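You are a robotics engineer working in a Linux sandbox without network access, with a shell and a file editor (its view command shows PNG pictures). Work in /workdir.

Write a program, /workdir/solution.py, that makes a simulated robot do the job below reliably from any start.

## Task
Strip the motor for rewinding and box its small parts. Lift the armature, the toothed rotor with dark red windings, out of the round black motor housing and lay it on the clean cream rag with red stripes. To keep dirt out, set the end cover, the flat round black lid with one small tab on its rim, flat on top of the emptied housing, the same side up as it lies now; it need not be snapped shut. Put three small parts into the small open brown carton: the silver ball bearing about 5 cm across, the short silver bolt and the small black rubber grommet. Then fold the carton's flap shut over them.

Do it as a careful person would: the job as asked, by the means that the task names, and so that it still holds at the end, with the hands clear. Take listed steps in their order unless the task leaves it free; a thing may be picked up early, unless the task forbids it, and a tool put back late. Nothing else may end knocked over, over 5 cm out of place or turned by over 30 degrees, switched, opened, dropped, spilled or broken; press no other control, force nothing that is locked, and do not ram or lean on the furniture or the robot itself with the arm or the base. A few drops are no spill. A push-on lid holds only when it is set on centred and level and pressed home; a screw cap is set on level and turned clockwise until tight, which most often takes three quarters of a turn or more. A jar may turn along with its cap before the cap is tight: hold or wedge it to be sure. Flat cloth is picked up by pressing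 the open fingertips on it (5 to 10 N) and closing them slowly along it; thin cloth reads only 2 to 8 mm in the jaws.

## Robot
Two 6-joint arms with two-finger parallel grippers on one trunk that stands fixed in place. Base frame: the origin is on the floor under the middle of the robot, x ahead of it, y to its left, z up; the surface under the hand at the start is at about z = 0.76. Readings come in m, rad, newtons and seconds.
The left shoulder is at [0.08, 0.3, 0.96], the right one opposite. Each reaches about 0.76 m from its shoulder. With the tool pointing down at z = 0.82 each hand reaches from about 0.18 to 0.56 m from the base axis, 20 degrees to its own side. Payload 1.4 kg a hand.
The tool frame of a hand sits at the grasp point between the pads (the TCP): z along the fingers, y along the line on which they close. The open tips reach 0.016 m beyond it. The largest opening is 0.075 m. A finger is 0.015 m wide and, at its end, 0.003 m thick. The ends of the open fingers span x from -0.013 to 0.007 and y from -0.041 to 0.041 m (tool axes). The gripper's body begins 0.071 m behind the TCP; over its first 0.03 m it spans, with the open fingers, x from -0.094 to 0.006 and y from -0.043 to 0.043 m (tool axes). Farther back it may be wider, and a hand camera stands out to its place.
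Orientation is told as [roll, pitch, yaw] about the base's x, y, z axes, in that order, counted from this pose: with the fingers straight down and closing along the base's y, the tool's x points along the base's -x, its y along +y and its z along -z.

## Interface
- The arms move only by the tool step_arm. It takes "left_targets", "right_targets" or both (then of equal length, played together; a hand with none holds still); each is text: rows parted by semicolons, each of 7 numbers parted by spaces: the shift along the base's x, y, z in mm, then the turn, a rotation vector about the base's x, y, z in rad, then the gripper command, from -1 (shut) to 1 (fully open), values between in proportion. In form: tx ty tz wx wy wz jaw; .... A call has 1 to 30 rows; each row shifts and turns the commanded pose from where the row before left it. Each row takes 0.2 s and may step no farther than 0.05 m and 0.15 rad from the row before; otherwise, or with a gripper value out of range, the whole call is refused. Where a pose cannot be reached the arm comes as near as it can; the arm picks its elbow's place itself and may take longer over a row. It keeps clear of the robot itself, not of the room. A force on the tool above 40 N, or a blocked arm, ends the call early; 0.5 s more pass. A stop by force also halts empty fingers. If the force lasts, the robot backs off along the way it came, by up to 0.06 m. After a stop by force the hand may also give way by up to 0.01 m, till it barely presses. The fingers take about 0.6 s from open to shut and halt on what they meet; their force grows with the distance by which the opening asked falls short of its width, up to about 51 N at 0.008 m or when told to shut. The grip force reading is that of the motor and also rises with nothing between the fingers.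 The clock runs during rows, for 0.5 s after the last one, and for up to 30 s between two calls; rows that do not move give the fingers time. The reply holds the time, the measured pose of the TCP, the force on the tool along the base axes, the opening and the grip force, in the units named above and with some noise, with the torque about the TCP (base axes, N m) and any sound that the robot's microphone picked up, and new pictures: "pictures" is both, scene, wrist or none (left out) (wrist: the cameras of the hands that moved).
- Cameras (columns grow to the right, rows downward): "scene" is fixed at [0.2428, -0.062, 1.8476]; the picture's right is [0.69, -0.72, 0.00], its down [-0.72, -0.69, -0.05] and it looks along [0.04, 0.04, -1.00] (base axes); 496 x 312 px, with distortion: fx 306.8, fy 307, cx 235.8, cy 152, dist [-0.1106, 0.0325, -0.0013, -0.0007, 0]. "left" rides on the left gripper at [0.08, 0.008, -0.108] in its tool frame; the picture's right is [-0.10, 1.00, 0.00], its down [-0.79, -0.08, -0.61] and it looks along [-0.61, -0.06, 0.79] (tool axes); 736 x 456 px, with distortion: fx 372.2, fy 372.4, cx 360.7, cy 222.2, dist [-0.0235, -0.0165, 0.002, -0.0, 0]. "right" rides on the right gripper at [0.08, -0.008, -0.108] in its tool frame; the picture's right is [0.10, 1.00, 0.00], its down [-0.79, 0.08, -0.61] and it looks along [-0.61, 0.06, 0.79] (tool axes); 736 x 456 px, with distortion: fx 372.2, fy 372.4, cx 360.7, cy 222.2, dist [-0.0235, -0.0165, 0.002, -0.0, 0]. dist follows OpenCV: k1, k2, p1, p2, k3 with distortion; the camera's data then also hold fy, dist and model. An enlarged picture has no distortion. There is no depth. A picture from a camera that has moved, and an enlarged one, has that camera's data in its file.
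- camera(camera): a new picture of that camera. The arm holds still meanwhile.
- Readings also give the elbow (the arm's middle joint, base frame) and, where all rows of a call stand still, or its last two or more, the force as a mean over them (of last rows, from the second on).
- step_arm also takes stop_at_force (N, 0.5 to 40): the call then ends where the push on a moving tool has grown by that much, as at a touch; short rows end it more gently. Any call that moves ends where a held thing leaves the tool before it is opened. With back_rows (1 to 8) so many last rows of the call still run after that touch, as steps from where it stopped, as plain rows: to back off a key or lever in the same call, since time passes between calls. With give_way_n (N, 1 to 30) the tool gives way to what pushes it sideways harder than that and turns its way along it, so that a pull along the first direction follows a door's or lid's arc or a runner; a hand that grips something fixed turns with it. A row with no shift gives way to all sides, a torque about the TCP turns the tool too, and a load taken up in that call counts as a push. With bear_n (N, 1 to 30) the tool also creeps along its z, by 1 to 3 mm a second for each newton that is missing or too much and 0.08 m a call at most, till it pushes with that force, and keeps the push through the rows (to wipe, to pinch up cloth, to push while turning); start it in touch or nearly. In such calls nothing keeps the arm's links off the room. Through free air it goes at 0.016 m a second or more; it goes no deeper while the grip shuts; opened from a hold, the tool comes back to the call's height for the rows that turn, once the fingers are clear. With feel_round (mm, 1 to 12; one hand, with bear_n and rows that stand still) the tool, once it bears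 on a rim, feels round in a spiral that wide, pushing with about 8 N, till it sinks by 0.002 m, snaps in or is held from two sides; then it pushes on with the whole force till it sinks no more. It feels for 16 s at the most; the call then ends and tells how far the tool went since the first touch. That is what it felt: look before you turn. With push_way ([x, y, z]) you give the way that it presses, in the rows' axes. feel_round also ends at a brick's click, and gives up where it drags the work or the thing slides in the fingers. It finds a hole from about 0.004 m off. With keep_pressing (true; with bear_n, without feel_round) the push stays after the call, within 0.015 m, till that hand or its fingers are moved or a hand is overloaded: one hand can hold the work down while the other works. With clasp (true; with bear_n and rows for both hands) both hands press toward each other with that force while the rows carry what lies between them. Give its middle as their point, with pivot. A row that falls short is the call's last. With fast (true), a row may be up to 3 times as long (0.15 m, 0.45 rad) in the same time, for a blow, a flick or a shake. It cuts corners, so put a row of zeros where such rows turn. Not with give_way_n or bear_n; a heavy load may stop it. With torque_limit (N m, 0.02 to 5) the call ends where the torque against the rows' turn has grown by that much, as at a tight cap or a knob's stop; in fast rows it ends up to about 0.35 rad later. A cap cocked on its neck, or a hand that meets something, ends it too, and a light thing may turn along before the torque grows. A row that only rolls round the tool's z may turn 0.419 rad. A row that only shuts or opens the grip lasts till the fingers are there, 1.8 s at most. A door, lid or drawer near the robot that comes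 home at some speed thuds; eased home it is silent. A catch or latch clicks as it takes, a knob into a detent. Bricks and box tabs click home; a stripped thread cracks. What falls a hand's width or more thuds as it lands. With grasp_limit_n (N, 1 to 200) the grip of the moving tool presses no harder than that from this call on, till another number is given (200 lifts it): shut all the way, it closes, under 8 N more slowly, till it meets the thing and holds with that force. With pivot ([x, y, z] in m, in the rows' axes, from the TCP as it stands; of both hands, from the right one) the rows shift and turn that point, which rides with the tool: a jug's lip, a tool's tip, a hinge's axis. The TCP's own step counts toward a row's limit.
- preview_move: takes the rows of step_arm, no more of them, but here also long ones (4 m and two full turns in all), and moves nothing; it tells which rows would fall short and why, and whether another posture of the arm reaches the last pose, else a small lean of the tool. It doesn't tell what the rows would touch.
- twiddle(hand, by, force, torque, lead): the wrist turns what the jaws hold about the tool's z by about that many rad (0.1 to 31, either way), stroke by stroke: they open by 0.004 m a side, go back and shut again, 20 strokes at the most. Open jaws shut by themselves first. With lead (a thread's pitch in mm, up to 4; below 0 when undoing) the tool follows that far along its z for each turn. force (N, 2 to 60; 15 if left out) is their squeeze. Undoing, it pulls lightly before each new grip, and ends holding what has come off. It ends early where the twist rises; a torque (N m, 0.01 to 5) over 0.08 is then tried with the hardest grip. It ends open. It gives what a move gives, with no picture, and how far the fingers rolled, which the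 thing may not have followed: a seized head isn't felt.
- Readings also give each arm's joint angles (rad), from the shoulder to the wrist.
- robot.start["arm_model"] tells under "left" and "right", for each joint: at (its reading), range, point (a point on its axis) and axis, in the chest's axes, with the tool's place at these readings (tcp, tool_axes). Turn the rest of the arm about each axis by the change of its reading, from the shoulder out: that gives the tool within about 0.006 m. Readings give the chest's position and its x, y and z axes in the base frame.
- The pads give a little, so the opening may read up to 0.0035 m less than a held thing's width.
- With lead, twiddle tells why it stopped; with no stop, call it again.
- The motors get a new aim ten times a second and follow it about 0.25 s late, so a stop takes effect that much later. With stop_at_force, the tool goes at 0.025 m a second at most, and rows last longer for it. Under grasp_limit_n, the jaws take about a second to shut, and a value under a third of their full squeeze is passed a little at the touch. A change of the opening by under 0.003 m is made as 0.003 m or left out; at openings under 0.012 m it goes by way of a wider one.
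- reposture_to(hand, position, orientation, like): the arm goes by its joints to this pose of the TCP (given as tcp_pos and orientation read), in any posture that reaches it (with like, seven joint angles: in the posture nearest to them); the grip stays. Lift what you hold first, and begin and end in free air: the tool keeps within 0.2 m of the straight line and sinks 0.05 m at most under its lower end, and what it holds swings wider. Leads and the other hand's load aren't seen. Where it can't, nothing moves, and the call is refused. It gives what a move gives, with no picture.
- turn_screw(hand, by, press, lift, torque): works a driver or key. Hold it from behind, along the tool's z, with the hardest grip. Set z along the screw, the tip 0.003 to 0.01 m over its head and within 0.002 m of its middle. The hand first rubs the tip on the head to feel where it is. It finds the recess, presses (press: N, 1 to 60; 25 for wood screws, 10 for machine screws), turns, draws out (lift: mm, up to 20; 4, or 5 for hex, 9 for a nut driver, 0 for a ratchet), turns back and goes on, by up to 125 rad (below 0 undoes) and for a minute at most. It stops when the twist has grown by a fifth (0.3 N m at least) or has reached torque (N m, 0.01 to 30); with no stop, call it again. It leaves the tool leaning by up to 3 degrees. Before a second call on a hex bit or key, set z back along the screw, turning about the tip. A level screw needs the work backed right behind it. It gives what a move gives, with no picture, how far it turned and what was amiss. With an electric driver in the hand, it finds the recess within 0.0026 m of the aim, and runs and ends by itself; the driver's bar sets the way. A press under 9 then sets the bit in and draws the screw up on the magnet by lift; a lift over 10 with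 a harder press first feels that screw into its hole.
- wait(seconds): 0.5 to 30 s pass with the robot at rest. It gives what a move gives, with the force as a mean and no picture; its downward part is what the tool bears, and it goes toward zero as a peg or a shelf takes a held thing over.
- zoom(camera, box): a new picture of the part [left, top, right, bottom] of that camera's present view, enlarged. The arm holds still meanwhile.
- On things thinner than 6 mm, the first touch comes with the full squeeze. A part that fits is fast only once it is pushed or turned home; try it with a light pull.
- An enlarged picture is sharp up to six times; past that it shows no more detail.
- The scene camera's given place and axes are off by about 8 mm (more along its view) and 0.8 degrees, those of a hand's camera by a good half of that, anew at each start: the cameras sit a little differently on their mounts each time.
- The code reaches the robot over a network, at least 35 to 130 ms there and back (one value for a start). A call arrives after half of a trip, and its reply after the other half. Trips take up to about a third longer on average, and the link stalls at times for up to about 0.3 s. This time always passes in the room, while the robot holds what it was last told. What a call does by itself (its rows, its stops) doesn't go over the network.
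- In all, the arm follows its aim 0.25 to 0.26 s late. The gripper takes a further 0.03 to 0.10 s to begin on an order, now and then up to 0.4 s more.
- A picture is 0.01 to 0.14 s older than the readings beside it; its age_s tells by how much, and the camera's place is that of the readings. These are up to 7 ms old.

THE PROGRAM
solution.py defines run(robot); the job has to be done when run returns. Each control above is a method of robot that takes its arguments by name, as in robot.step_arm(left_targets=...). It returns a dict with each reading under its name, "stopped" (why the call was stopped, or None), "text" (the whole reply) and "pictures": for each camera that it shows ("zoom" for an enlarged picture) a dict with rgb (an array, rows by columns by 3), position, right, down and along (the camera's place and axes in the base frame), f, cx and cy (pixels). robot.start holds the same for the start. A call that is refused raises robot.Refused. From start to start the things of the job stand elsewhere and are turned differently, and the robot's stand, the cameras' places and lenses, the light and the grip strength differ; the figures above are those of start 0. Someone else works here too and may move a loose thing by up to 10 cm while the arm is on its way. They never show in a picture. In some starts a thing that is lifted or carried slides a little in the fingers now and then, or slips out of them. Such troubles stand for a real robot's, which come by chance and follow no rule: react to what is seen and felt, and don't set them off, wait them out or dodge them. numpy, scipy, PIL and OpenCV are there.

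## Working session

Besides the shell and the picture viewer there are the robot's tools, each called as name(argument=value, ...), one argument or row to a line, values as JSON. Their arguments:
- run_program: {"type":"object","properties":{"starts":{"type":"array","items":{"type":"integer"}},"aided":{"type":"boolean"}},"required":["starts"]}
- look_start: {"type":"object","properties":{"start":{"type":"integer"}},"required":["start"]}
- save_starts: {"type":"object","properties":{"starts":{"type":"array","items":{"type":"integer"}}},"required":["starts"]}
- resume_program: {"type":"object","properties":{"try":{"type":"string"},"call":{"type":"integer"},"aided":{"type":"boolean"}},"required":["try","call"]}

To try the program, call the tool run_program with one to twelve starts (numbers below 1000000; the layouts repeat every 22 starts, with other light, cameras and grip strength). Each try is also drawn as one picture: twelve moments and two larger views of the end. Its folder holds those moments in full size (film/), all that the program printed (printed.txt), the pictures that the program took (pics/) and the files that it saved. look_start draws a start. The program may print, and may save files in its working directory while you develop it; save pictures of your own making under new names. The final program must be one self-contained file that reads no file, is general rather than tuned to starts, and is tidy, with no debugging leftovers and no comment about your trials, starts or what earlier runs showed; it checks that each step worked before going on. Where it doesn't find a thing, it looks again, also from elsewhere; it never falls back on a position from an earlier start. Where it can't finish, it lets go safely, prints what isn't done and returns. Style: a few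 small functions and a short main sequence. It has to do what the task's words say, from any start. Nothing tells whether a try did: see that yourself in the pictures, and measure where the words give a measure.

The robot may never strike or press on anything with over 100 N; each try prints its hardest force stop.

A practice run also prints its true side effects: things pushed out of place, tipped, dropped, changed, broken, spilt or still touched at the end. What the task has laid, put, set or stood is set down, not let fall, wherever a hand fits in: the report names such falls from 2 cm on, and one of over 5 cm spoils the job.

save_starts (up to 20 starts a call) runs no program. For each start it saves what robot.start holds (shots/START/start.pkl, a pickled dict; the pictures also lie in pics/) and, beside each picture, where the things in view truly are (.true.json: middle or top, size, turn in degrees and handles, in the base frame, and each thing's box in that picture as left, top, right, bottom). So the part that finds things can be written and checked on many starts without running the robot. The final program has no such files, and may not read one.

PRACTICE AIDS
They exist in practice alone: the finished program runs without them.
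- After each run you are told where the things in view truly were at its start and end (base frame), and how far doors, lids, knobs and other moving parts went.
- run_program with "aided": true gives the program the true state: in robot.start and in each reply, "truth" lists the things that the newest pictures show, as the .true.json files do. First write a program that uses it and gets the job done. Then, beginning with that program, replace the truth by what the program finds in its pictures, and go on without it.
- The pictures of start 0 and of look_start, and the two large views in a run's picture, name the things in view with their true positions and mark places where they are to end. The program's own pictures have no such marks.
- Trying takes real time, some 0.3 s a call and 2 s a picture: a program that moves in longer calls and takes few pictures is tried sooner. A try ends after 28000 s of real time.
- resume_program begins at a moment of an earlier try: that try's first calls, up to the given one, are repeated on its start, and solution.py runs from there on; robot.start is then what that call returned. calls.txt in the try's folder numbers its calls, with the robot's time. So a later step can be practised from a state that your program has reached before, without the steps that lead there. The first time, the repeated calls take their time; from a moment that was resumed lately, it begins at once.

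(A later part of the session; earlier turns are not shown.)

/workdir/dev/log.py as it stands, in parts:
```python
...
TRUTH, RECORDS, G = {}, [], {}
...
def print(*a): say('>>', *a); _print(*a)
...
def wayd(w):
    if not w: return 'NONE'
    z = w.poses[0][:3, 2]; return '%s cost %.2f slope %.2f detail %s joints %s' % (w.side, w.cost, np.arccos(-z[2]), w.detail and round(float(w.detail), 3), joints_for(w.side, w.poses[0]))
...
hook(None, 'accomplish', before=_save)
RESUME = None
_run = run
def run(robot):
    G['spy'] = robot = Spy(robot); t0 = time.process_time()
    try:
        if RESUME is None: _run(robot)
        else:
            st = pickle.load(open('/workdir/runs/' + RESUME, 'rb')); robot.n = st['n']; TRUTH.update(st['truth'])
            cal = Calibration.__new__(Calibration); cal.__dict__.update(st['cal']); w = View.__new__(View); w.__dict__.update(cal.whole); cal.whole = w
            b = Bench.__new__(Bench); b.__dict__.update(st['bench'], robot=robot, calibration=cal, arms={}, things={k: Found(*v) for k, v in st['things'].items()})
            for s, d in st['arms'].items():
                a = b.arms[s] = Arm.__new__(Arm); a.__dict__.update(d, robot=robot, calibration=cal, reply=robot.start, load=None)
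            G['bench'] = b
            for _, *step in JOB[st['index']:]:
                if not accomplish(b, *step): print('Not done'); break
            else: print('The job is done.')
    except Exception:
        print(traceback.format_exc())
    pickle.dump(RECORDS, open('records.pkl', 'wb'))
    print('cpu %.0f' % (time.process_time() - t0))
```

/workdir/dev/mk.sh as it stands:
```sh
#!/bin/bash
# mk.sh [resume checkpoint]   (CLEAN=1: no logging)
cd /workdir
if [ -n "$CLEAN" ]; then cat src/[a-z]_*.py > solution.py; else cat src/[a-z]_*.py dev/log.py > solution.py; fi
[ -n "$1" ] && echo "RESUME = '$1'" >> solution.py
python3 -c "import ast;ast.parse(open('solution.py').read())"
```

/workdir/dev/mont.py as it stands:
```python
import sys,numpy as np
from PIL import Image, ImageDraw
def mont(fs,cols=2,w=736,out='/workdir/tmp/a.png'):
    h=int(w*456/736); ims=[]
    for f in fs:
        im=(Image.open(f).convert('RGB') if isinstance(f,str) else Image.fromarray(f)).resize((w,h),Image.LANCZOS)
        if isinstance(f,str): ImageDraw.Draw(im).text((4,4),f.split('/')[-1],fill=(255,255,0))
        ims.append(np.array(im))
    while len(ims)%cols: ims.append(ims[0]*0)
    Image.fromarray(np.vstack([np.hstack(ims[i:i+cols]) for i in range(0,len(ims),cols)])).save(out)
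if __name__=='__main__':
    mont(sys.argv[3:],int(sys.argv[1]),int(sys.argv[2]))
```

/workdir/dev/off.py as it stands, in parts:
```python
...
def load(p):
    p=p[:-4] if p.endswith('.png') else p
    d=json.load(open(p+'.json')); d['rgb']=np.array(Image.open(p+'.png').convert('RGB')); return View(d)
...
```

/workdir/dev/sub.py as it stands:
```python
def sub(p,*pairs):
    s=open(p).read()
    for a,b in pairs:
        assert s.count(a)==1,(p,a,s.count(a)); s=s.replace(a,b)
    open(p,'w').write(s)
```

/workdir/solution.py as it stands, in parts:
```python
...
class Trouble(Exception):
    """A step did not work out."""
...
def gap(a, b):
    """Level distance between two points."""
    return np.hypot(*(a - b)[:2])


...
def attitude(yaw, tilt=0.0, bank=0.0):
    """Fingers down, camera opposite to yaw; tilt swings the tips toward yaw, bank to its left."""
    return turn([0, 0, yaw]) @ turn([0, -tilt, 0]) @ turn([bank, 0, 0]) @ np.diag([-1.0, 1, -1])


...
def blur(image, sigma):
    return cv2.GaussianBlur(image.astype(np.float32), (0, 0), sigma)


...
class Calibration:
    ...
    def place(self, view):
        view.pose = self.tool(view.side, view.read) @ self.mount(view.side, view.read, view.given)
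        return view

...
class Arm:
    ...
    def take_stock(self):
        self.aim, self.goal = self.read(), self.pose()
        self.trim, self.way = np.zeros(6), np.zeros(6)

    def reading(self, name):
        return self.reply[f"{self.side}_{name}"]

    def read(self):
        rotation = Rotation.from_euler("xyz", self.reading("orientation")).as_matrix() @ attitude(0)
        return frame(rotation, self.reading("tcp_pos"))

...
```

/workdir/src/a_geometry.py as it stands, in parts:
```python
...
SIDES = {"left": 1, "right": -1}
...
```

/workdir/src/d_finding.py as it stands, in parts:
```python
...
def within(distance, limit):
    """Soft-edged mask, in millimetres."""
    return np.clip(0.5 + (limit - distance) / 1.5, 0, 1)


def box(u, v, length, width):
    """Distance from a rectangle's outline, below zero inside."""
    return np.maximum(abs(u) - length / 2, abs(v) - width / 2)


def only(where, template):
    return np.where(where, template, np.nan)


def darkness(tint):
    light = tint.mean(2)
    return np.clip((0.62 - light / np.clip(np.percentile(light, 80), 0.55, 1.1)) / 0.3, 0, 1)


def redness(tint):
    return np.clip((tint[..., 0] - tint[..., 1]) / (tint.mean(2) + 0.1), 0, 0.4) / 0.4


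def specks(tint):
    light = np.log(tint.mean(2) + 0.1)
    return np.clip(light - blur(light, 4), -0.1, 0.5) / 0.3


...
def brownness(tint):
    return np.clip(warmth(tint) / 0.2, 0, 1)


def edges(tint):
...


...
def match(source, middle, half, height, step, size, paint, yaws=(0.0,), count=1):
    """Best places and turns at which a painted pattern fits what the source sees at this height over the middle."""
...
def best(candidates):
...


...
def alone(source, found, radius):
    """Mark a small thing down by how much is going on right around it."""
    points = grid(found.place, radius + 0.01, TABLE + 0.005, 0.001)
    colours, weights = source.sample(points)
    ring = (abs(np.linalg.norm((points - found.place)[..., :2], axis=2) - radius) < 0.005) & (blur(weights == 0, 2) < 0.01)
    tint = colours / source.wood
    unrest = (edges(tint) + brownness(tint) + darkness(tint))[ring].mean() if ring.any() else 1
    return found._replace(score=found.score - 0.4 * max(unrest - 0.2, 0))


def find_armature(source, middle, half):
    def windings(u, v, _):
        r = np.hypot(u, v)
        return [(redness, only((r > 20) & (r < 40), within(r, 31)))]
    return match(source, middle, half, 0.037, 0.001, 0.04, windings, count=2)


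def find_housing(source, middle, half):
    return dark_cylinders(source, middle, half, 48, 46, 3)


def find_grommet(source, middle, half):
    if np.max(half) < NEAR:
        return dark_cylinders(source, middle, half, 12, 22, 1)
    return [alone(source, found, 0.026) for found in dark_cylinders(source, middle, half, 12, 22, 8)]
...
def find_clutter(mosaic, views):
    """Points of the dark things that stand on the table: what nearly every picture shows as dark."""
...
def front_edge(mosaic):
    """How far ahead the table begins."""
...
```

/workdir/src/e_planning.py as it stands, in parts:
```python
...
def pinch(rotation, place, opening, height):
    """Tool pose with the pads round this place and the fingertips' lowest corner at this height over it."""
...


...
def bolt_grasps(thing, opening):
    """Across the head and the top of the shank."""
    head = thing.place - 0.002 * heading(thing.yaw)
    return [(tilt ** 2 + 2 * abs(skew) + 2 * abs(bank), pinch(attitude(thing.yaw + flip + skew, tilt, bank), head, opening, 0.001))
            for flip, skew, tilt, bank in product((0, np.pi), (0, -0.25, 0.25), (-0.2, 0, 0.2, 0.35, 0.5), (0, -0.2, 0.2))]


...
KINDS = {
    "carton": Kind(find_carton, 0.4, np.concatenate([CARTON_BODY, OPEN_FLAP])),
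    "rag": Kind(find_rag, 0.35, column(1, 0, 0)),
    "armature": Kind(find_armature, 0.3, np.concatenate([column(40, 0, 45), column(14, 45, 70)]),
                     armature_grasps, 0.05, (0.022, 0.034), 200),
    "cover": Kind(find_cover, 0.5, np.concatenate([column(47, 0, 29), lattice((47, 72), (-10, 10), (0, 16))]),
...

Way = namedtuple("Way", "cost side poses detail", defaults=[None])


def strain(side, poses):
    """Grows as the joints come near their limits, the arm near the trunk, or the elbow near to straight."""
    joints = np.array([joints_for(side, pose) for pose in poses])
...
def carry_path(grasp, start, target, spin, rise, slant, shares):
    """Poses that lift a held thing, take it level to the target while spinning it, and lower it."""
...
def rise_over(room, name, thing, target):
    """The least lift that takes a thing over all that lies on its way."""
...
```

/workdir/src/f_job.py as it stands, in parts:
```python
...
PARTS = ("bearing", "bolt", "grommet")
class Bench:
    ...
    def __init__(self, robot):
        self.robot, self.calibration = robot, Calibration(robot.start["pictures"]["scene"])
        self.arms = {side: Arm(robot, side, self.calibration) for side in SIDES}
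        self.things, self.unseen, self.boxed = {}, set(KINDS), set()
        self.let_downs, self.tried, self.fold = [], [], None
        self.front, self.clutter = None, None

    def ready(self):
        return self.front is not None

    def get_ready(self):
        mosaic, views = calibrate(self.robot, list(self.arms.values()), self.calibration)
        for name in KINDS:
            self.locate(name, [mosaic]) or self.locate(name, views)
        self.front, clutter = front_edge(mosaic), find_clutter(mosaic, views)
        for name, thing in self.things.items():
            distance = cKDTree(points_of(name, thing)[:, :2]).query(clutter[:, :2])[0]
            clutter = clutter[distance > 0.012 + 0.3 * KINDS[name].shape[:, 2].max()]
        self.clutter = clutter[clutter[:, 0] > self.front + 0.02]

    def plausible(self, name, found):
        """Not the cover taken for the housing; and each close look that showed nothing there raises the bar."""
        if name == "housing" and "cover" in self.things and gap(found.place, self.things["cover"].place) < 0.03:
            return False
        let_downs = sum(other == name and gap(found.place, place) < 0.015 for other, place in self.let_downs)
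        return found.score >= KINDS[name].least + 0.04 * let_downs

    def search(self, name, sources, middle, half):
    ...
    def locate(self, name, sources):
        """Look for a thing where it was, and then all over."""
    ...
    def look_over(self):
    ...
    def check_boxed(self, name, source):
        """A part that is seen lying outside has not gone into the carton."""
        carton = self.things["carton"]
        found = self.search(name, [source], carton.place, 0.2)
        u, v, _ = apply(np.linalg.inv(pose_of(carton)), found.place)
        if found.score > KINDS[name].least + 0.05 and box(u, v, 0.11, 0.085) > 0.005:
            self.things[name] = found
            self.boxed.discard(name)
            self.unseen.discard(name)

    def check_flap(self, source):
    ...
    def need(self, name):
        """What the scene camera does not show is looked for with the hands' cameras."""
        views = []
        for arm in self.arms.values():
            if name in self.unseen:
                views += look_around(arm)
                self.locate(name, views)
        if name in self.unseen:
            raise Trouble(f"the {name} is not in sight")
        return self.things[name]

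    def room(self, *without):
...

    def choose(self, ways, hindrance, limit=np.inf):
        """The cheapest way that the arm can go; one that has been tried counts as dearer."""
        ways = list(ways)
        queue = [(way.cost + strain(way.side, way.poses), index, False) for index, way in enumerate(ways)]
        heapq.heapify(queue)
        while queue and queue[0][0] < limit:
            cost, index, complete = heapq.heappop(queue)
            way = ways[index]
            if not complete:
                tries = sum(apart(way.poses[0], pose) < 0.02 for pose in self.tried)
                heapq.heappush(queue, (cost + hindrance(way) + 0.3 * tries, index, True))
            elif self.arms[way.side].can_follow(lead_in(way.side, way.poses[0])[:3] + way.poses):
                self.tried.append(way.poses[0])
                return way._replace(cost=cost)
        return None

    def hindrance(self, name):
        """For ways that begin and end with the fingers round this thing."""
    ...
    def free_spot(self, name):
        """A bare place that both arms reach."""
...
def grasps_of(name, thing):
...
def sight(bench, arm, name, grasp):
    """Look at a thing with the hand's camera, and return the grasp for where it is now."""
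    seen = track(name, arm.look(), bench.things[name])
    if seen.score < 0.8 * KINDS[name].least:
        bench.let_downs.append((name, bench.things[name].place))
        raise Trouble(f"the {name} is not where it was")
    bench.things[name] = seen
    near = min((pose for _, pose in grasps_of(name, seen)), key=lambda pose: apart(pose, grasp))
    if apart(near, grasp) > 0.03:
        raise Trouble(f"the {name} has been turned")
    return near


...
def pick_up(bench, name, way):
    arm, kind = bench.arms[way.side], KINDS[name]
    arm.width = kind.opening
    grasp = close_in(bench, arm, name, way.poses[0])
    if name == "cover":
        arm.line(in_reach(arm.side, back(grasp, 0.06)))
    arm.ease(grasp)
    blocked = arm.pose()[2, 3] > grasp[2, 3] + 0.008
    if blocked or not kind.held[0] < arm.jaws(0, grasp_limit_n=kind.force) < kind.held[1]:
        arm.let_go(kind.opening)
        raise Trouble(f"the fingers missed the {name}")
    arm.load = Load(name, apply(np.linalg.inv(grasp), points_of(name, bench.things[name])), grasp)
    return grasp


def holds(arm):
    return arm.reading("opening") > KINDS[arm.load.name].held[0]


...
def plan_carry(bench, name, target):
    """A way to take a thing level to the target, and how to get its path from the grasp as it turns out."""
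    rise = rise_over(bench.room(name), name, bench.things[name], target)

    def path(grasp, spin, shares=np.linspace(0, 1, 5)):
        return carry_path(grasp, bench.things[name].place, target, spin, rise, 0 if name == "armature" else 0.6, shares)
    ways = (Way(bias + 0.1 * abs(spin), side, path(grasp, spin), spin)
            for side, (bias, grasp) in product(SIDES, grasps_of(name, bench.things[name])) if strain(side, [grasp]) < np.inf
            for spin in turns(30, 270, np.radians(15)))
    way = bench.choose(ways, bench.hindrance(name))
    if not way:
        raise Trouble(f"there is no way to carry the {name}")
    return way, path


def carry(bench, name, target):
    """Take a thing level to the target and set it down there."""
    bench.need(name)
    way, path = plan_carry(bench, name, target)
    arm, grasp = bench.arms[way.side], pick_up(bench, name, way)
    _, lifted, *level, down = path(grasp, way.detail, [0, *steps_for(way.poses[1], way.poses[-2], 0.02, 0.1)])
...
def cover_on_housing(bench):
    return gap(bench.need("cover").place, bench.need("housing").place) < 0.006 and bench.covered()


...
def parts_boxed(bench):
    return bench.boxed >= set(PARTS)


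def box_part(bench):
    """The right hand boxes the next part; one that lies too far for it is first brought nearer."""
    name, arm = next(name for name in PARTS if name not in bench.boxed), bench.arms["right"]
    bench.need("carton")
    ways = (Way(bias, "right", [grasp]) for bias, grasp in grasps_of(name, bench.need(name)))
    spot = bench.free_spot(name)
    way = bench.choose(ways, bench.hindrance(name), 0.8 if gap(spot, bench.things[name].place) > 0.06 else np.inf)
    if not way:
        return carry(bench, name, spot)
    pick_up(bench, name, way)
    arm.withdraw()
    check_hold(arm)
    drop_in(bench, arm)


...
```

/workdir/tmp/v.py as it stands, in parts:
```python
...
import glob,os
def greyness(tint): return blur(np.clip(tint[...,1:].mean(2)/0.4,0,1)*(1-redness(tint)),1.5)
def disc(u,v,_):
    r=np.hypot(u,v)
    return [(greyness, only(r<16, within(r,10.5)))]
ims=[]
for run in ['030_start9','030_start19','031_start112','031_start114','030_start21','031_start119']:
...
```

View /workdir/tmp/a.png

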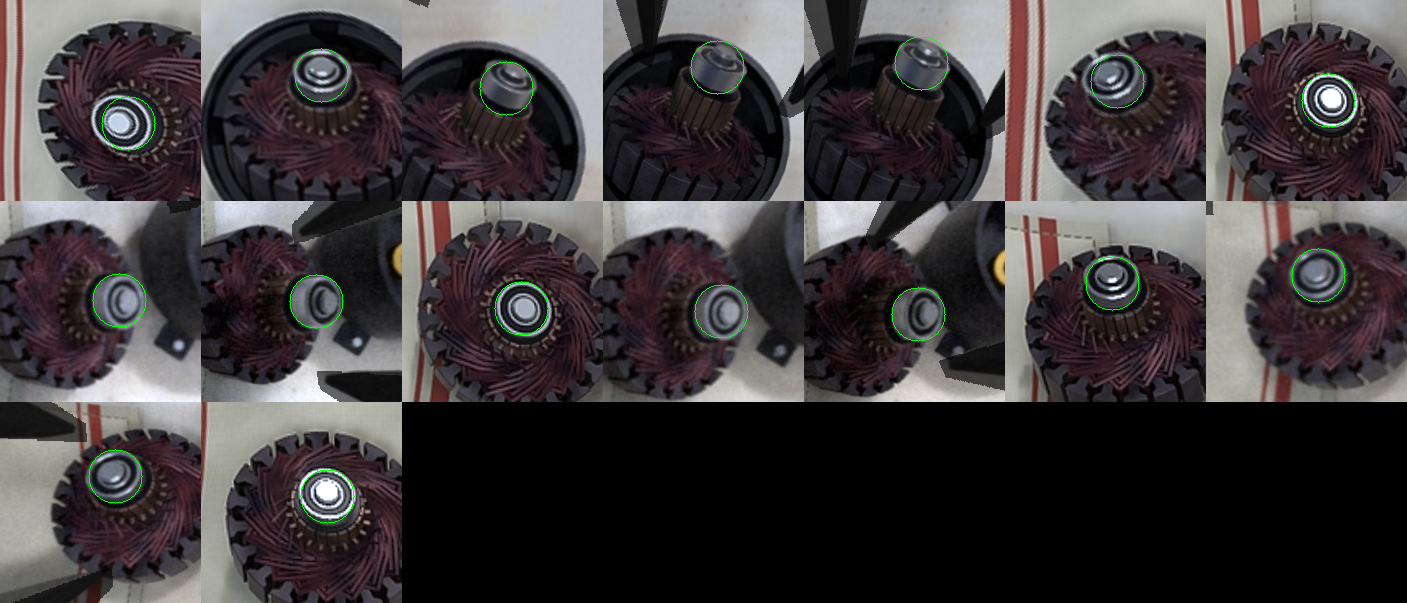

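```bash
cd /workdir && cat > tmp/e.py <<'E'
exec(open('/workdir/dev/sub.py').read())
sub('src/d_finding.py',
('''def specks(tint):''','''def greyness(tint):
    return blur(np.clip(tint[..., 1:].mean(2) / 0.4, 0, 1) * (1 - redness(tint)), 1.5)


def specks(tint):'''),
('''def find_armature(source, middle, half):
    def windings(u, v, _):
        r = np.hypot(u, v)
        return [(redness, only((r > 20) & (r < 40), within(r, 31)))]
    return match(source, middle, half, 0.037, 0.001, 0.04, windings, count=2)
''','''def find_armature(source, middle, half):
    """It may lean, so the place is taken under the commutator, between the windings and the shaft's top."""
    def windings(u, v, _):
        r = np.hypot(u, v)
        return [(redness, only((r > 20) & (r < 40), within(r, 31)))]

    def shaft(u, v, _):
        return [(greyness, only(np.hypot(u, v) < 16, within(np.hypot(u, v), 10.5)))]

    def upright(body):
        top = best(match(source, body.place, 0.02, 0.0615, 0.001, 0.017, shaft))
        return body._replace(place=0.25 * body.place + 0.75 * top.place) if top.score > 0.35 else body
    return [upright(body) for body in match(source, middle, half, 0.037, 0.001, 0.04, windings, count=2)]
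'''),
('''    """Mark a small thing down by how much is going on right around it."""''','''    """Mark a small thing down by how much is going on, or is out of sight, right around it."""'''),
('''    ring = (abs(np.linalg.norm((points - found.place)[..., :2], axis=2) - radius) < 0.005) & (blur(weights == 0, 2) < 0.01)
    tint = colours / source.wood
    unrest = (edges(tint) + brownness(tint) + darkness(tint))[ring].mean() if ring.any() else 1
''','''    ring, tint = abs(np.linalg.norm((points - found.place)[..., :2], axis=2) - radius) < 0.005, colours / source.wood
    unrest = np.where(weights > 0, edges(tint) + brownness(tint) + darkness(tint), 1.5)[ring].mean()
'''))
sub('src/e_planning.py',
('''    return [(tilt ** 2 + 2 * abs(skew) + 2 * abs(bank), pinch(attitude(thing.yaw + flip + skew, tilt, bank), head, opening, 0.001))
            for flip, skew, tilt, bank in product((0, np.pi), (0, -0.25, 0.25), (-0.2, 0, 0.2, 0.35, 0.5), (0, -0.2, 0.2))]
''','''    ways = product((0, np.pi), (0, -0.25, 0.25), (-0.2, 0, 0.2, 0.35, 0.5), (0, -0.2, 0.2))
    return [(2 * (tilt ** 2 + abs(skew) + abs(bank)), pinch(attitude(thing.yaw + flip + skew, tilt, bank), head, opening, 0.001))
            for flip, skew, tilt, bank in ways]
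'''))
sub('src/f_job.py',
('''        self.let_downs, self.tried, self.fold = [], [], None
        self.front, self.clutter = None, None

    def ready(self):
        return self.front is not None
''','''        self.bars, self.let_downs, self.tried = {name: kind.least for name, kind in KINDS.items()}, [], []
        self.front, self.clutter, self.fold = 0.0, None, None

    def ready(self):
        return self.clutter is not None
'''),
('''        for name in KINDS:
            self.locate(name, [mosaic]) or self.locate(name, views)
        self.front, clutter = front_edge(mosaic), find_clutter(mosaic, views)
''','''        self.front, clutter = front_edge(mosaic), find_clutter(mosaic, views)
        for name in KINDS:
            if not self.locate(name, [mosaic]):
                self.locate(name, views)
'''),
('''        """Not the cover taken for the housing; and each close look that showed nothing there raises the bar."""''',
 '''        """On the table, and not the cover taken for the housing; each let-down at that place raises the bar."""'''),
('''        return found.score >= KINDS[name].least + 0.04 * let_downs
''','''        return found.place[0] > self.front + 0.004 and found.score >= self.bars[name] + 0.04 * let_downs

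    def let_down(self, name, why):
        self.let_downs.append((name, self.things[name].place))
        raise Trouble(why)
'''),
('''        if found.score > KINDS[name].least + 0.05 and box(u, v, 0.11, 0.085) > 0.005:
            self.things[name] = found
            self.boxed.discard(name)
            self.unseen.discard(name)
''','''        self.things.pop(name, None)
        if found.score > KINDS[name].least + 0.05 and box(u, v, 0.11, 0.085) > 0.005:
            self.things[name] = found

    def to_box(self):
        return [name for name in PARTS if name in self.things or name not in self.boxed]
'''),
('''        if name in self.unseen:
            raise Trouble(f"the {name} is not in sight")
''','''        if name in self.unseen:
            self.bars[name] = max(self.bars[name] - 0.05, 0.7 * KINDS[name].least)
            raise Trouble(f"the {name} is not in sight")
'''),
('''    def choose(self, ways, hindrance, limit=np.inf):''','''    def choose(self, ways, hindrance):'''),
('''        while queue and queue[0][0] < limit:''','''        while queue and queue[0][0] < np.inf:'''),
('''                self.tried.append(way.poses[0])
                return way._replace(cost=cost)
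        return None
''','''                return way._replace(cost=cost)
        return NO_WAY
'''),
('''        bench.let_downs.append((name, bench.things[name].place))
        raise Trouble(f"the {name} is not where it was")
''','''        bench.let_down(name, f"the {name} is not where it was")
'''),
('''    arm.width = kind.opening
    grasp = close_in''','''    arm.width = kind.opening
    bench.tried.append(way.poses[0])
    grasp = close_in'''),
('''        raise Trouble(f"the fingers missed the {name}")
''','''        bench.let_down(name, f"the fingers missed the {name}")
    bench.boxed.discard(name)
'''),
('''def holds(arm):
    return arm.reading("opening") > KINDS[arm.load.name].held[0]
''','''def holds(arm):
    return arm.reading("opening") > 0.0025
'''),
('''    way = bench.choose(ways, bench.hindrance(name))
    if not way:
        raise Trouble(f"there is no way to carry the {name}")
    return way, path


def carry(bench, name, target):
    """Take a thing level to the target and set it down there."""
    bench.need(name)
    way, path = plan_carry(bench, name, target)
    arm, grasp''','''    return bench.choose(ways, bench.hindrance(name)), path


def carry(bench, name, target):
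    """Take a thing level to the target and set it down there."""
    bench.need(name)
    way, path = plan_carry(bench, name, target)
    if way is NO_WAY:
        raise Trouble(f"there is no way to carry the {name}")
    arm, grasp'''),
('''    if not way:
        raise Trouble("there is no way into''','''    if way is NO_WAY:
        raise Trouble("there is no way into'''),
('''    return bench.boxed >= set(PARTS)
''','''    return not bench.to_box()
'''),
('''    name, arm = next(name for name in PARTS if name not in bench.boxed), bench.arms["right"]
''','''    name, arm = bench.to_box()[0], bench.arms["right"]
'''),
('''    spot = bench.free_spot(name)
    way = bench.choose(ways, bench.hindrance(name), 0.8 if gap(spot, bench.things[name].place) > 0.06 else np.inf)
    if not way:
        return carry(bench, name, spot)
''','''    way, spot = bench.choose(ways, bench.hindrance(name)), bench.free_spot(name)
    awkward = way.cost > 0.4 and gap(spot, bench.things[name].place) > 0.06
    if way is NO_WAY or awkward and plan_carry(bench, name, spot)[0].cost + 0.3 < way.cost:
        return carry(bench, name, spot)
'''),
('''    if not way:
        raise Trouble("there is no way under the flap")
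''','''    if way is NO_WAY:
        raise Trouble("there is no way under the flap")
    bench.tried.append(way.poses[0])
'''),
)
sub('src/e_planning.py',('''defaults=[None])


def strain''','''defaults=[None])
NO_WAY = Way(np.inf, None, [])


def strain'''))
sub('dev/log.py',("if not w: return 'NONE'","if w is NO_WAY: return 'NONE'"),
("            G['bench'] = b\n","            G['bench'] = b\n            b.__dict__.setdefault('bars', {n: k.least for n, k in KINDS.items()})\n            if FRESH:\n                for a in b.arms.values(): a.take_stock(); a.width = a.reading('opening')\n                b.look_over()\n"),
("RESUME = None\n","RESUME = FRESH = None\n"))
E
python3 tmp/e.py && dev/mk.sh 031_start112/ck_1.pkl && echo "FRESH = True; JOB = JOB[:2]" >> solution.py; sed -n 90,97p runs/031_start112/calls.txt | cut -c1-120
```

```text
90 148.3 s step_arm
91 149.1 s step_arm
92 152.0 s step_arm
93 153.2 s step_arm
94 154.6 s step_arm
95 156.3 s step_arm
96 157.2 s step_arm
97 160.9 s step_arm
```

resume_program(
  try="031_start112",
  call=94,
  aided=true,
)

```text
start 112: the program ran to its end; ended at 210 s after 54 calls; force stops 0; side effects: none; picture: runs/032_start112/film.png
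truly, at the start (base frame, m): motor armature middle [0.48, 0.23, 0.797], turned -90.0 degrees; clean cream rag middle [0.423, 0.438, 0.761], its own corners [[0.316, 0.535, 0.761], [0.325, 0.338, 0.761], [0.523, 0.345, 0.762], [0.515, 0.542, 0.761]], 100% lying open; motor end cover middle [0.461, 0.004, 0.774], turned 180.0 degrees; motor housing middle [0.48, 0.224, 0.783], turned -90.0 degrees; old bearing middle [0.333, 0.287, 0.767], turned 124.0 degrees; small open carton middle [0.402, -0.218, 0.817], turned 5.0 degrees; rubber grommet middle [0.38, 0.01, 0.771], turned -144.0 degrees; carton flap middle [0.396, -0.151, 0.881], turned to 11.7 degrees (shut 180.0, open 0.0); compressor shaft middle [0.654, 0.347, 0.904], turned to -0.0 degrees (shut 0.0, open 360.0); compressor pulley seat middle [0.654, 0.347, 0.863], turned to 0.0 degrees (shut 0.0, open 360.0); air-con compressor middle [0.672, 0.345, 0.833], turned -90.0 degrees; small pry bar middle [0.725, 0.291, 0.767], turned 4.0 degrees; grey screwdriver middle [0.698, 0.061, 0.776], turned -13.0 degrees; extension bar middle [0.698, 0.101, 0.768], turned -22.0 degrees; small spanner middle [0.76, 0.238, 0.765], turned -30.0 degrees; small hex key middle [0.765, 0.215, 0.766], turned -92.0 degrees
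truly, at the end (base frame, m): motor armature middle [0.407, 0.433, 0.792], turned -87.0 degrees; clean cream rag middle [0.422, 0.437, 0.761], its own corners [[0.317, 0.535, 0.761], [0.322, 0.338, 0.761], [0.519, 0.341, 0.763], [0.516, 0.538, 0.761]], 100% lying open; motor end cover middle [0.461, 0.004, 0.774], turned 180.0 degrees; motor housing middle [0.479, 0.225, 0.783], turned -90.0 degrees; old bearing middle [0.333, 0.287, 0.767], turned 124.0 degrees; small open carton middle [0.402, -0.218, 0.817], turned 5.0 degrees; rubber grommet middle [0.38, 0.01, 0.771], turned -144.0 degrees; short bolt middle [0.309, 0.12, 0.764], turned 138.0 degrees; carton flap middle [0.396, -0.151, 0.881], turned to 11.7 degrees (shut 180.0, open 0.0); vice jaw middle [0.43, -0.718, 0.83], slid to -0.0 (shut 0.0, open 0.08)
truly, parts that move: carton flap turns from 180 (shut) to 0 (open) degrees: 11.7 at the start, 11.7 to 11.7 on the way, 11.7 at the end; compressor shaft turns from 0 (shut) to 360 (open) degrees: -0 at the start, -0 to -0 on the way, -0 at the end; compressor pulley seat turns from 0 (shut) to 360 (open) degrees: 0 at the start, 0 to 0 on the way, 0 at the end; vice jaw slides from 0 (shut) to 80 (open) mm: -0 at the start, -0 to -0 on the way, -0 at the end
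The job is done.
cpu 9
```

```bash
cd /workdir && cat runs/032_start112/log.txt | cut -c1-190
```

```text
[ 93  161]    scene armature near ['0.18 (-7,-25) 0', '0.12 (-8,16) 0']
[ 93  161]    scene armature all ['0.69 (451,293) 0', '0.36 (657,-4) 0']
[ 93  161]    scene cover near ['0.60 (0,0) -93']
[ 93  161] == STEP 1 lay the armature on the rag
[ 94  161] way left cost 0.00 slope 0.00 detail 0.0 joints [-0.12  0.63  1.64  0.87  0.    1.27]
[ 94  161] PICK armature
[ 97  175]    left armature 0.58 [2 6] 0
[100  179]    left armature 0.55 [1 0] 0
[103  183] jaws 0 -> 0.027 54.8 miss [ 0.6  0.1 -2.2] [ 0.1 -0.1  0. ]
[114  196]    ~ armature [448, 323, 792, -92.0, 21, 0] -> [415, 434, 793, -92.0, 17, None]
[116  198] touch miss [ 1.2 -0.9  1. ] [ 0.  -0.   0.2] steps 1 [ 0.3  0.1 -0.1] [-0.5, 0.4, -4.0] [0.5, -0.8, -2.1]
[117  199] jaws 0.05 -> 0.05 0.5 miss [-1.  0. -1.] [-0.2  0.3  0.2]
[121  209]    ~ armature [415, 434, 793, -92.0, 17, None] -> [407, 433, 792, -87.0, 20, None]
[132  209]    scene cover near ['0.60 (0,0) -93']
[132  209] >> The job is done.
[132  209] >> cpu 9
```

```bash
cd /workdir && ls runs/031_start112/pics | grep png | head -70 | tr '\n' ' '; python3 dev/mont.py 3 560 $(ls runs/031_start112/pics/*_{left,right}.png | sort | sed -n '3,20p' | awk 'NR%2==1'); cat runs/031_start112/pics/$(ls runs/031_start112/pics | grep 'left.json' | sed -n 3p) | head -c 600
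```

```text
000_left.png 000_right.png 000_scene.png 009_zoom.png 010_zoom.png 011_zoom.png 012_zoom.png 013_zoom.png 014_zoom.png 015_zoom.png 016_zoom.png 017_zoom.png 018_zoom.png 019_zoom.png 020_zoom.png 021_zoom.png 022_zoom.png 023_zoom.png 024_zoom.png 025_zoom.png 026_zoom.png 027_zoom.png 028_zoom.png 030_left.png 033_left.png 036_left.png 038_left.png 041_left.png 044_left.png 046_left.png 049_left.png 051_left.png 055_right.png 058_right.png 060_right.png 063_right.png 065_right.png 068_right.png 070_right.png 073_right.png 075_right.png 081_zoom.png 082_zoom.png 083_zoom.png 084_zoom.png 085_zoom.png 086_zoom.png 087_zoom.png 088_zoom.png 089_zoom.png 090_zoom.png 091_zoom.png 092_zoom.png 097_left.png 101_left.png 116_zoom.png 117_zoom.png 118_zoom.png 119_zoom.png 120_zoom.png 121_zoom.png 122_zoom.png 123_zoom.png 124_zoom.png 125_zoom.png 126_zoom.png 127_zoom.png 132_left.png 136_left.png 145_zoom.png {"position": [0.4347, 0.39, 1.0484], "right": [0.9621, 0.2728, 0.004], "down": [0.1953, -0.6989, 0.6881], "along": [0.1905, -0.6612, -0.7256], "f": 372.2, "cx": 360.7, "cy": 222.2, "fy": 372.4, "dist": [-0.0235, -0.0165, 0.002, -0.0, 0], "model": "radial", "age_s": 0.025}
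```

View /workdir/tmp/a.png

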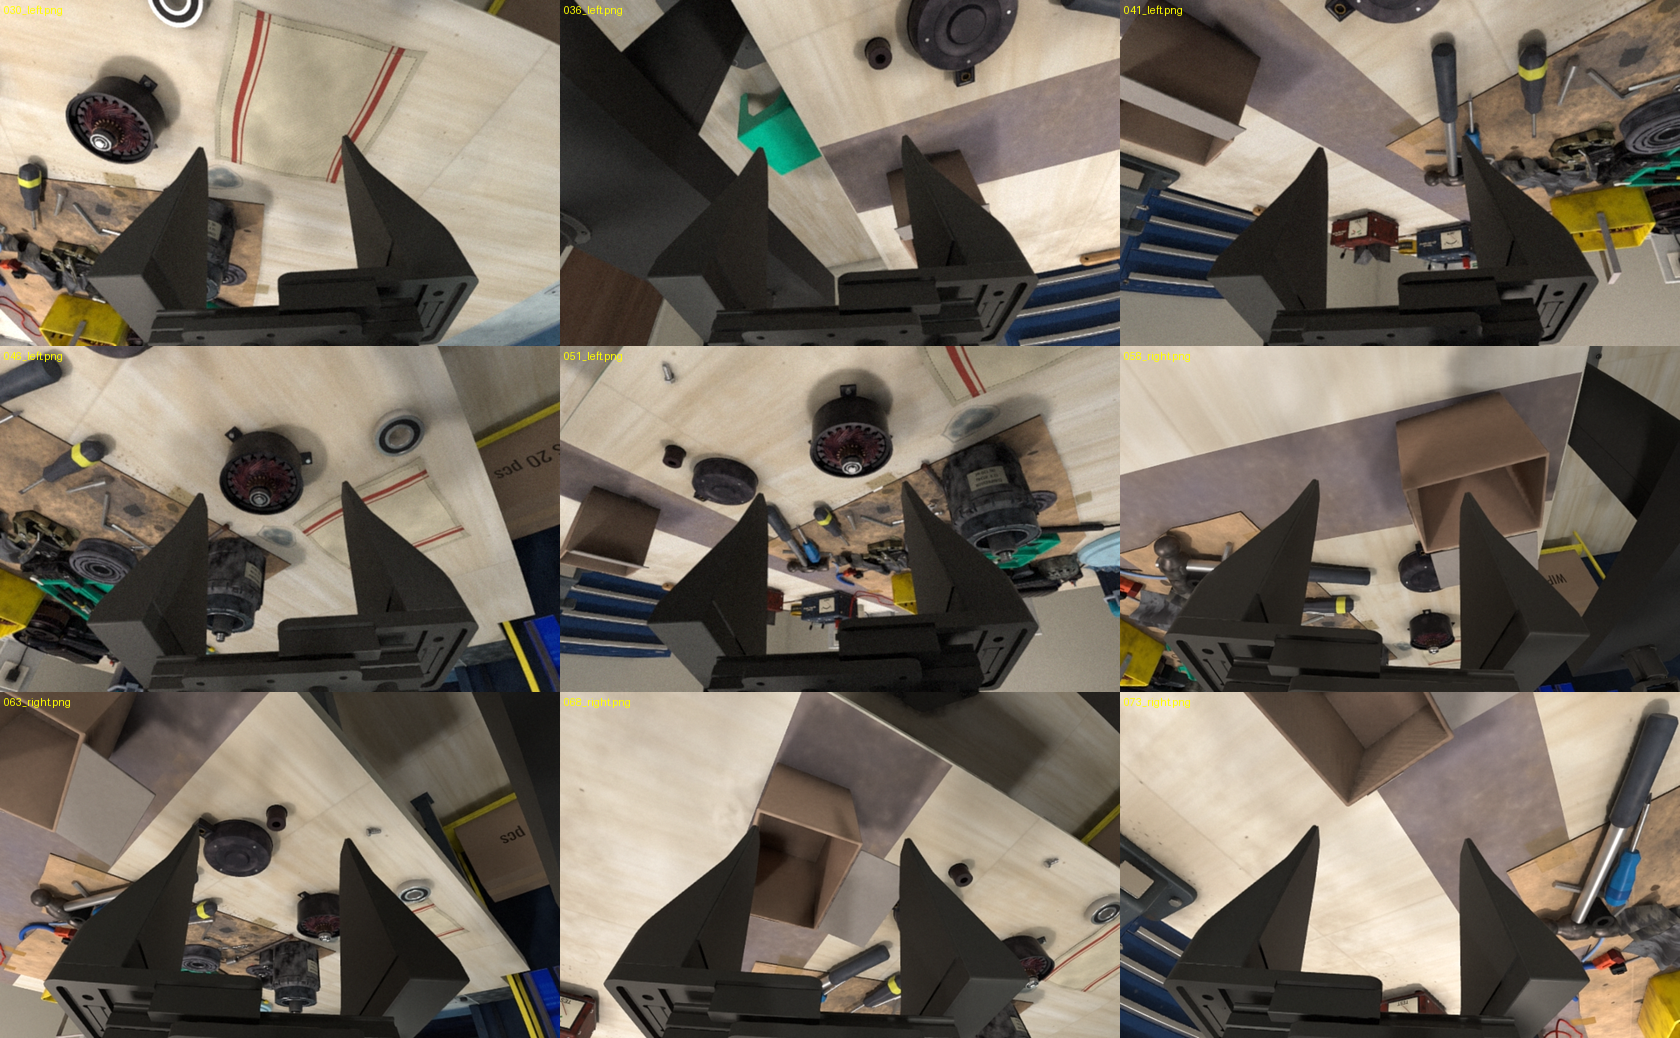

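```bash
cd /workdir && cat dev/mont.py; cat > tmp/c.py <<'E'
exec(open('/workdir/dev/rec.py').read())
import os
np.set_printoptions(precision=1,suppress=True,linewidth=200)
for run in sorted(glob.glob('runs/03[01]_*')):
    st=pickle.load(open(run+'/ck_1.pkl','rb')); v=st['cal']['values']; T=st['things']
    print(run[9:],'rot',np.degrees(v[:3]),'pos',v[3:6]*1000,'L',np.degrees(v[6:12]),np.degrees(v[13:17]),'R',np.degrees(v[24:30]),np.degrees(v[31:35]))
E
python3 tmp/c.py
```

```text
import sys,numpy as np
from PIL import Image, ImageDraw
def mont(fs,cols=2,w=736,out='/workdir/tmp/a.png'):
    h=int(w*456/736); ims=[]
    for f in fs:
        im=(Image.open(f).convert('RGB') if isinstance(f,str) else Image.fromarray(f)).resize((w,h),Image.LANCZOS)
        if isinstance(f,str): ImageDraw.Draw(im).text((4,4),f.split('/')[-1],fill=(255,255,0))
        ims.append(np.array(im))
    while len(ims)%cols: ims.append(ims[0]*0)
    Image.fromarray(np.vstack([np.hstack(ims[i:i+cols]) for i in range(0,len(ims),cols)])).save(out)
if __name__=='__main__':
    mont(sys.argv[3:],int(sys.argv[1]),int(sys.argv[2]))
start12 rot [ 0.7  0.5 -1.8] pos [ 5.9 -1.3 17.7] L [-1.  -0.9  0.3 -0.9  0.2 -1.3] [0.8 0.3 0.3 0.7] R [-0.5 -1.   0.5  1.  -1.3  4. ] [0.9 0.4 0.7 0.4]
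start17 rot [0.9 0.4 2.1] pos [13.  -8.8 11.6] L [ 1.8 -0.7  0.6  0.7 -2.1 -3.7] [ 0.9  0.5  0.7 -0.2] R [ 1.4 -1.7  0.8 -2.9 -0.   0.3] [1.6 0.5 0.5 0.1]
start18 rot [-0.5  0.3 -2.5] pos [14.2  1.5 -9.3] L [-2.6 -1.3  0.4 -3.7 -0.1 -5. ] [1.4 0.2 0.2 0.2] R [-1.7 -0.4  0.1  2.4 -2.1  0. ] [0.7 0.4 0.9 0.2]
start19 rot [-0.   1.  -1.1] pos [ 7.3 -5.1 -4.9] L [-0.9 -1.3  0.6 -1.  -0.1 -0.8] [ 1.3  0.5  0.4 -0.1] R [-1.2 -0.9  0.3  1.1  1.5  1.6] [1.2 0.4 1.  0.2]
start2 rot [-0.4  0.9 -2.5] pos [ 8.3  8.7 -1.6] L [-1.5 -1.5  0.5 -2.8 -2.7 -3. ] [1.7 0.7 0.3 0.3] R [-2.4 -0.7  0.4  2.9  2.  -4.8] [1.5 0.8 1.3 0. ]
start20 rot [ 0.1  1.  -2.5] pos [ 6.9 -6.1 12.2] L [-2.8 -1.7  0.7 -3.3  2.7 -0.7] [1.3 0.3 0.3 0.2] R [-2.3 -0.7  0.2  2.3  1.6  2.5] [ 1.2  0.3  0.9 -0.2]
start21 rot [-0.6  0.4  1. ] pos [11.   9.  -2.6] L [ 0.3 -0.3 -0.   0.2  0.9 -1.3] [ 0.4 -0.1  0.7  0.3] R [ 1.  -0.7 -0.2 -0.8 -1.3  0.6] [ 1.  -0.2  0.6  0.4]
start9 rot [0.2 1.  1.4] pos [ 9.  -0.7  1.3] L [ 1.1 -0.2  0.4  2.4 -0.1 -4. ] [0.8 0.7 0.5 0.1] R [ 1.1 -1.4  0.6 -0.3  0.5  0.3] [1.5 0.6 0.5 0.1]
start110 rot [-0.3  0.5 -0.7] pos [ 2.  -3.7  7.5] L [-1.3 -0.7  0.4  1.  -0.1  1.1] [0.3 0.3 0.5 0.1] R [-0.6 -0.5 -0.   4.1 -1.9 -4.2] [ 0.7  0.4  1.3 -0.3]
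start111 rot [ 0.4 -0.1  0.3] pos [ 4.4  7.7 -0.1] L [ 0.3 -1.   0.4  0.5 -2.2  3.6] [0.8 0.4 0.6 0. ] R [ 0.2 -0.9  0.2  1.5 -0.7 -2.3] [ 0.8  0.3  0.5 -0.2]
start112 rot [-0.8  1.2 -0.9] pos [10.9  3.5  0.7] L [-1.6 -1.1  0.4 -2.7 -2.8 -2.8] [1.5 0.3 0.2 0.4] R [-2.4 -0.8  0.4  2.8  2.  -4.6] [ 1.6  1.   1.1 -0.4]
start113 rot [-0.5  1.1  0.2] pos [-2.   1.2  1.3] L [ 0.2 -0.2  0.1  1.9 -1.2  1.1] [0.4 0.5 0.6 0.4] R [ 0.8 -0.9  0.2  1.7 -2.1 -3.2] [0.7 0.6 0.7 0.3]
start114 rot [-0.4  0.4 -0.4] pos [ 0.3 -2.  10.3] L [-1.1 -0.7  0.2  0.1  1.3  0.3] [ 0.7  0.   0.4 -0.2] R [ 0.  -0.7  0.2  1.1 -1.  -0.7] [0.5 0.4 0.4 0.3]
start115 rot [-0.5  0.2  0.5] pos [13.7 -5.3 18.1] L [ 0.8 -0.5 -0.1  0.1  0.3  1.5] [0.6 0.  0.5 0.2] R [ 1.7 -0.9  0.  -2.8 -2.3  1.2] [0.9 0.1 0.5 0.1]
start116 rot [ 0.1  0.2 -0.9] pos [-3.8  3.4 -2.2] L [-1.2 -1.2  0.6  0.9 -0.3 -2.4] [1.2 0.7 0.2 0.1] R [-1.5 -0.6  0.4  4.1  1.   0.3] [0.9 0.7 1.1 0.2]
start117 rot [-0.4  1.1 -1.6] pos [ -5.2   2.9 -22.5] L [-1.2 -1.3  0.5 -1.  -1.5 -1.7] [ 1.4  0.6  0.4 -0.5] R [-1.9 -0.9  0.5  2.2  2.   0.4] [1.4 1.  0.9 0.1]
start118 rot [-0.7  0.7 -1.5] pos [  2.8 -10.7  -0.9] L [-1.6 -1.5  0.6 -2.1 -0.3 -1.9] [1.3 0.2 0.4 0. ] R [-1.1 -1.1  0.3  1.5 -0.9 -2.4] [ 1.3  0.6  0.9 -0.4]
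start119 rot [0.2 0.6 0.9] pos [ 7.6  4.  -6. ] L [ 1.2 -0.2  0.4  2.5 -0.  -4.3] [0.6 0.5 0.6 0.2] R [ 1.1 -1.6  0.5 -0.2  0.6  0.1] [ 1.4  0.8  0.6 -0.2]
start120 rot [ 0.6 -0.1  0.5] pos [ 8.  -0.6  7.1] L [-0.5 -0.7  0.2  0.6 -0.3  2.2] [0.7 0.2 0.4 0.2] R [-0.5 -0.6 -0.1  1.6  1.  -1.2] [ 1.1  0.2  0.9 -0.2]
start121 rot [ 0.4  1.5 -0.3] pos [  7.1  -1.2 -15.2] L [ 0.4 -1.2  0.9  0.4 -0.2 -3.1] [ 1.4  0.9  0.5 -0.3] R [-0.4 -0.9  0.5  0.4  3.2  1.7] [ 1.3  0.6  0.8 -0.1]
```

```bash
cd /workdir && cat > tmp/e.py <<'E'
exec(open('/workdir/dev/sub.py').read())
sub('src/f_job.py',
('''    rise = rise_over(bench.room(name), name, bench.things[name], target)

    def path(grasp, spin, shares=np.linspace(0, 1, 5)):
        return carry_path(grasp, bench.things[name].place, target, spin, rise, 0 if name == "armature" else 0.6, shares)
    ways = (Way(bias + 0.1 * abs(spin), side, path(grasp, spin), spin)
            for side, (bias, grasp) in product(SIDES, grasps_of(name, bench.things[name])) if strain(side, [grasp]) < np.inf
''','''    thing = bench.things[name]
    rise, slant = rise_over(bench.room(name), name, thing, target), 0 if name == "armature" else 0.6

    def path(grasp, spin, shares=np.linspace(0, 1, 5)):
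        # A small correction goes by the scene camera alone, which sees both of its ends alike.
        start = thing if gap(thing.place, target) < 0.03 else bench.things[name]
        return carry_path(grasp, start.place, target, spin, rise, slant, shares)
    ways = (Way(bias + 0.1 * abs(spin), side, path(grasp, spin), spin)
            for side, (bias, grasp) in product(SIDES, grasps_of(name, thing)) if strain(side, [grasp]) < np.inf
'''),
('''bench.need("housing").place) < 0.006 and''','''bench.need("housing").place) < 0.005 and'''))
E
python3 tmp/e.py && dev/mk.sh && awk 'length>128{print FILENAME": "FNR": "length}' src/*.py
```

```text
src/d_finding.py: 139: 136
src/e_planning.py: 35: 129
src/e_planning.py: 110: 129
src/e_planning.py: 142: 129
src/f_job.py: 46: 132
src/f_job.py: 267: 129
src/f_job.py: 304: 134
```

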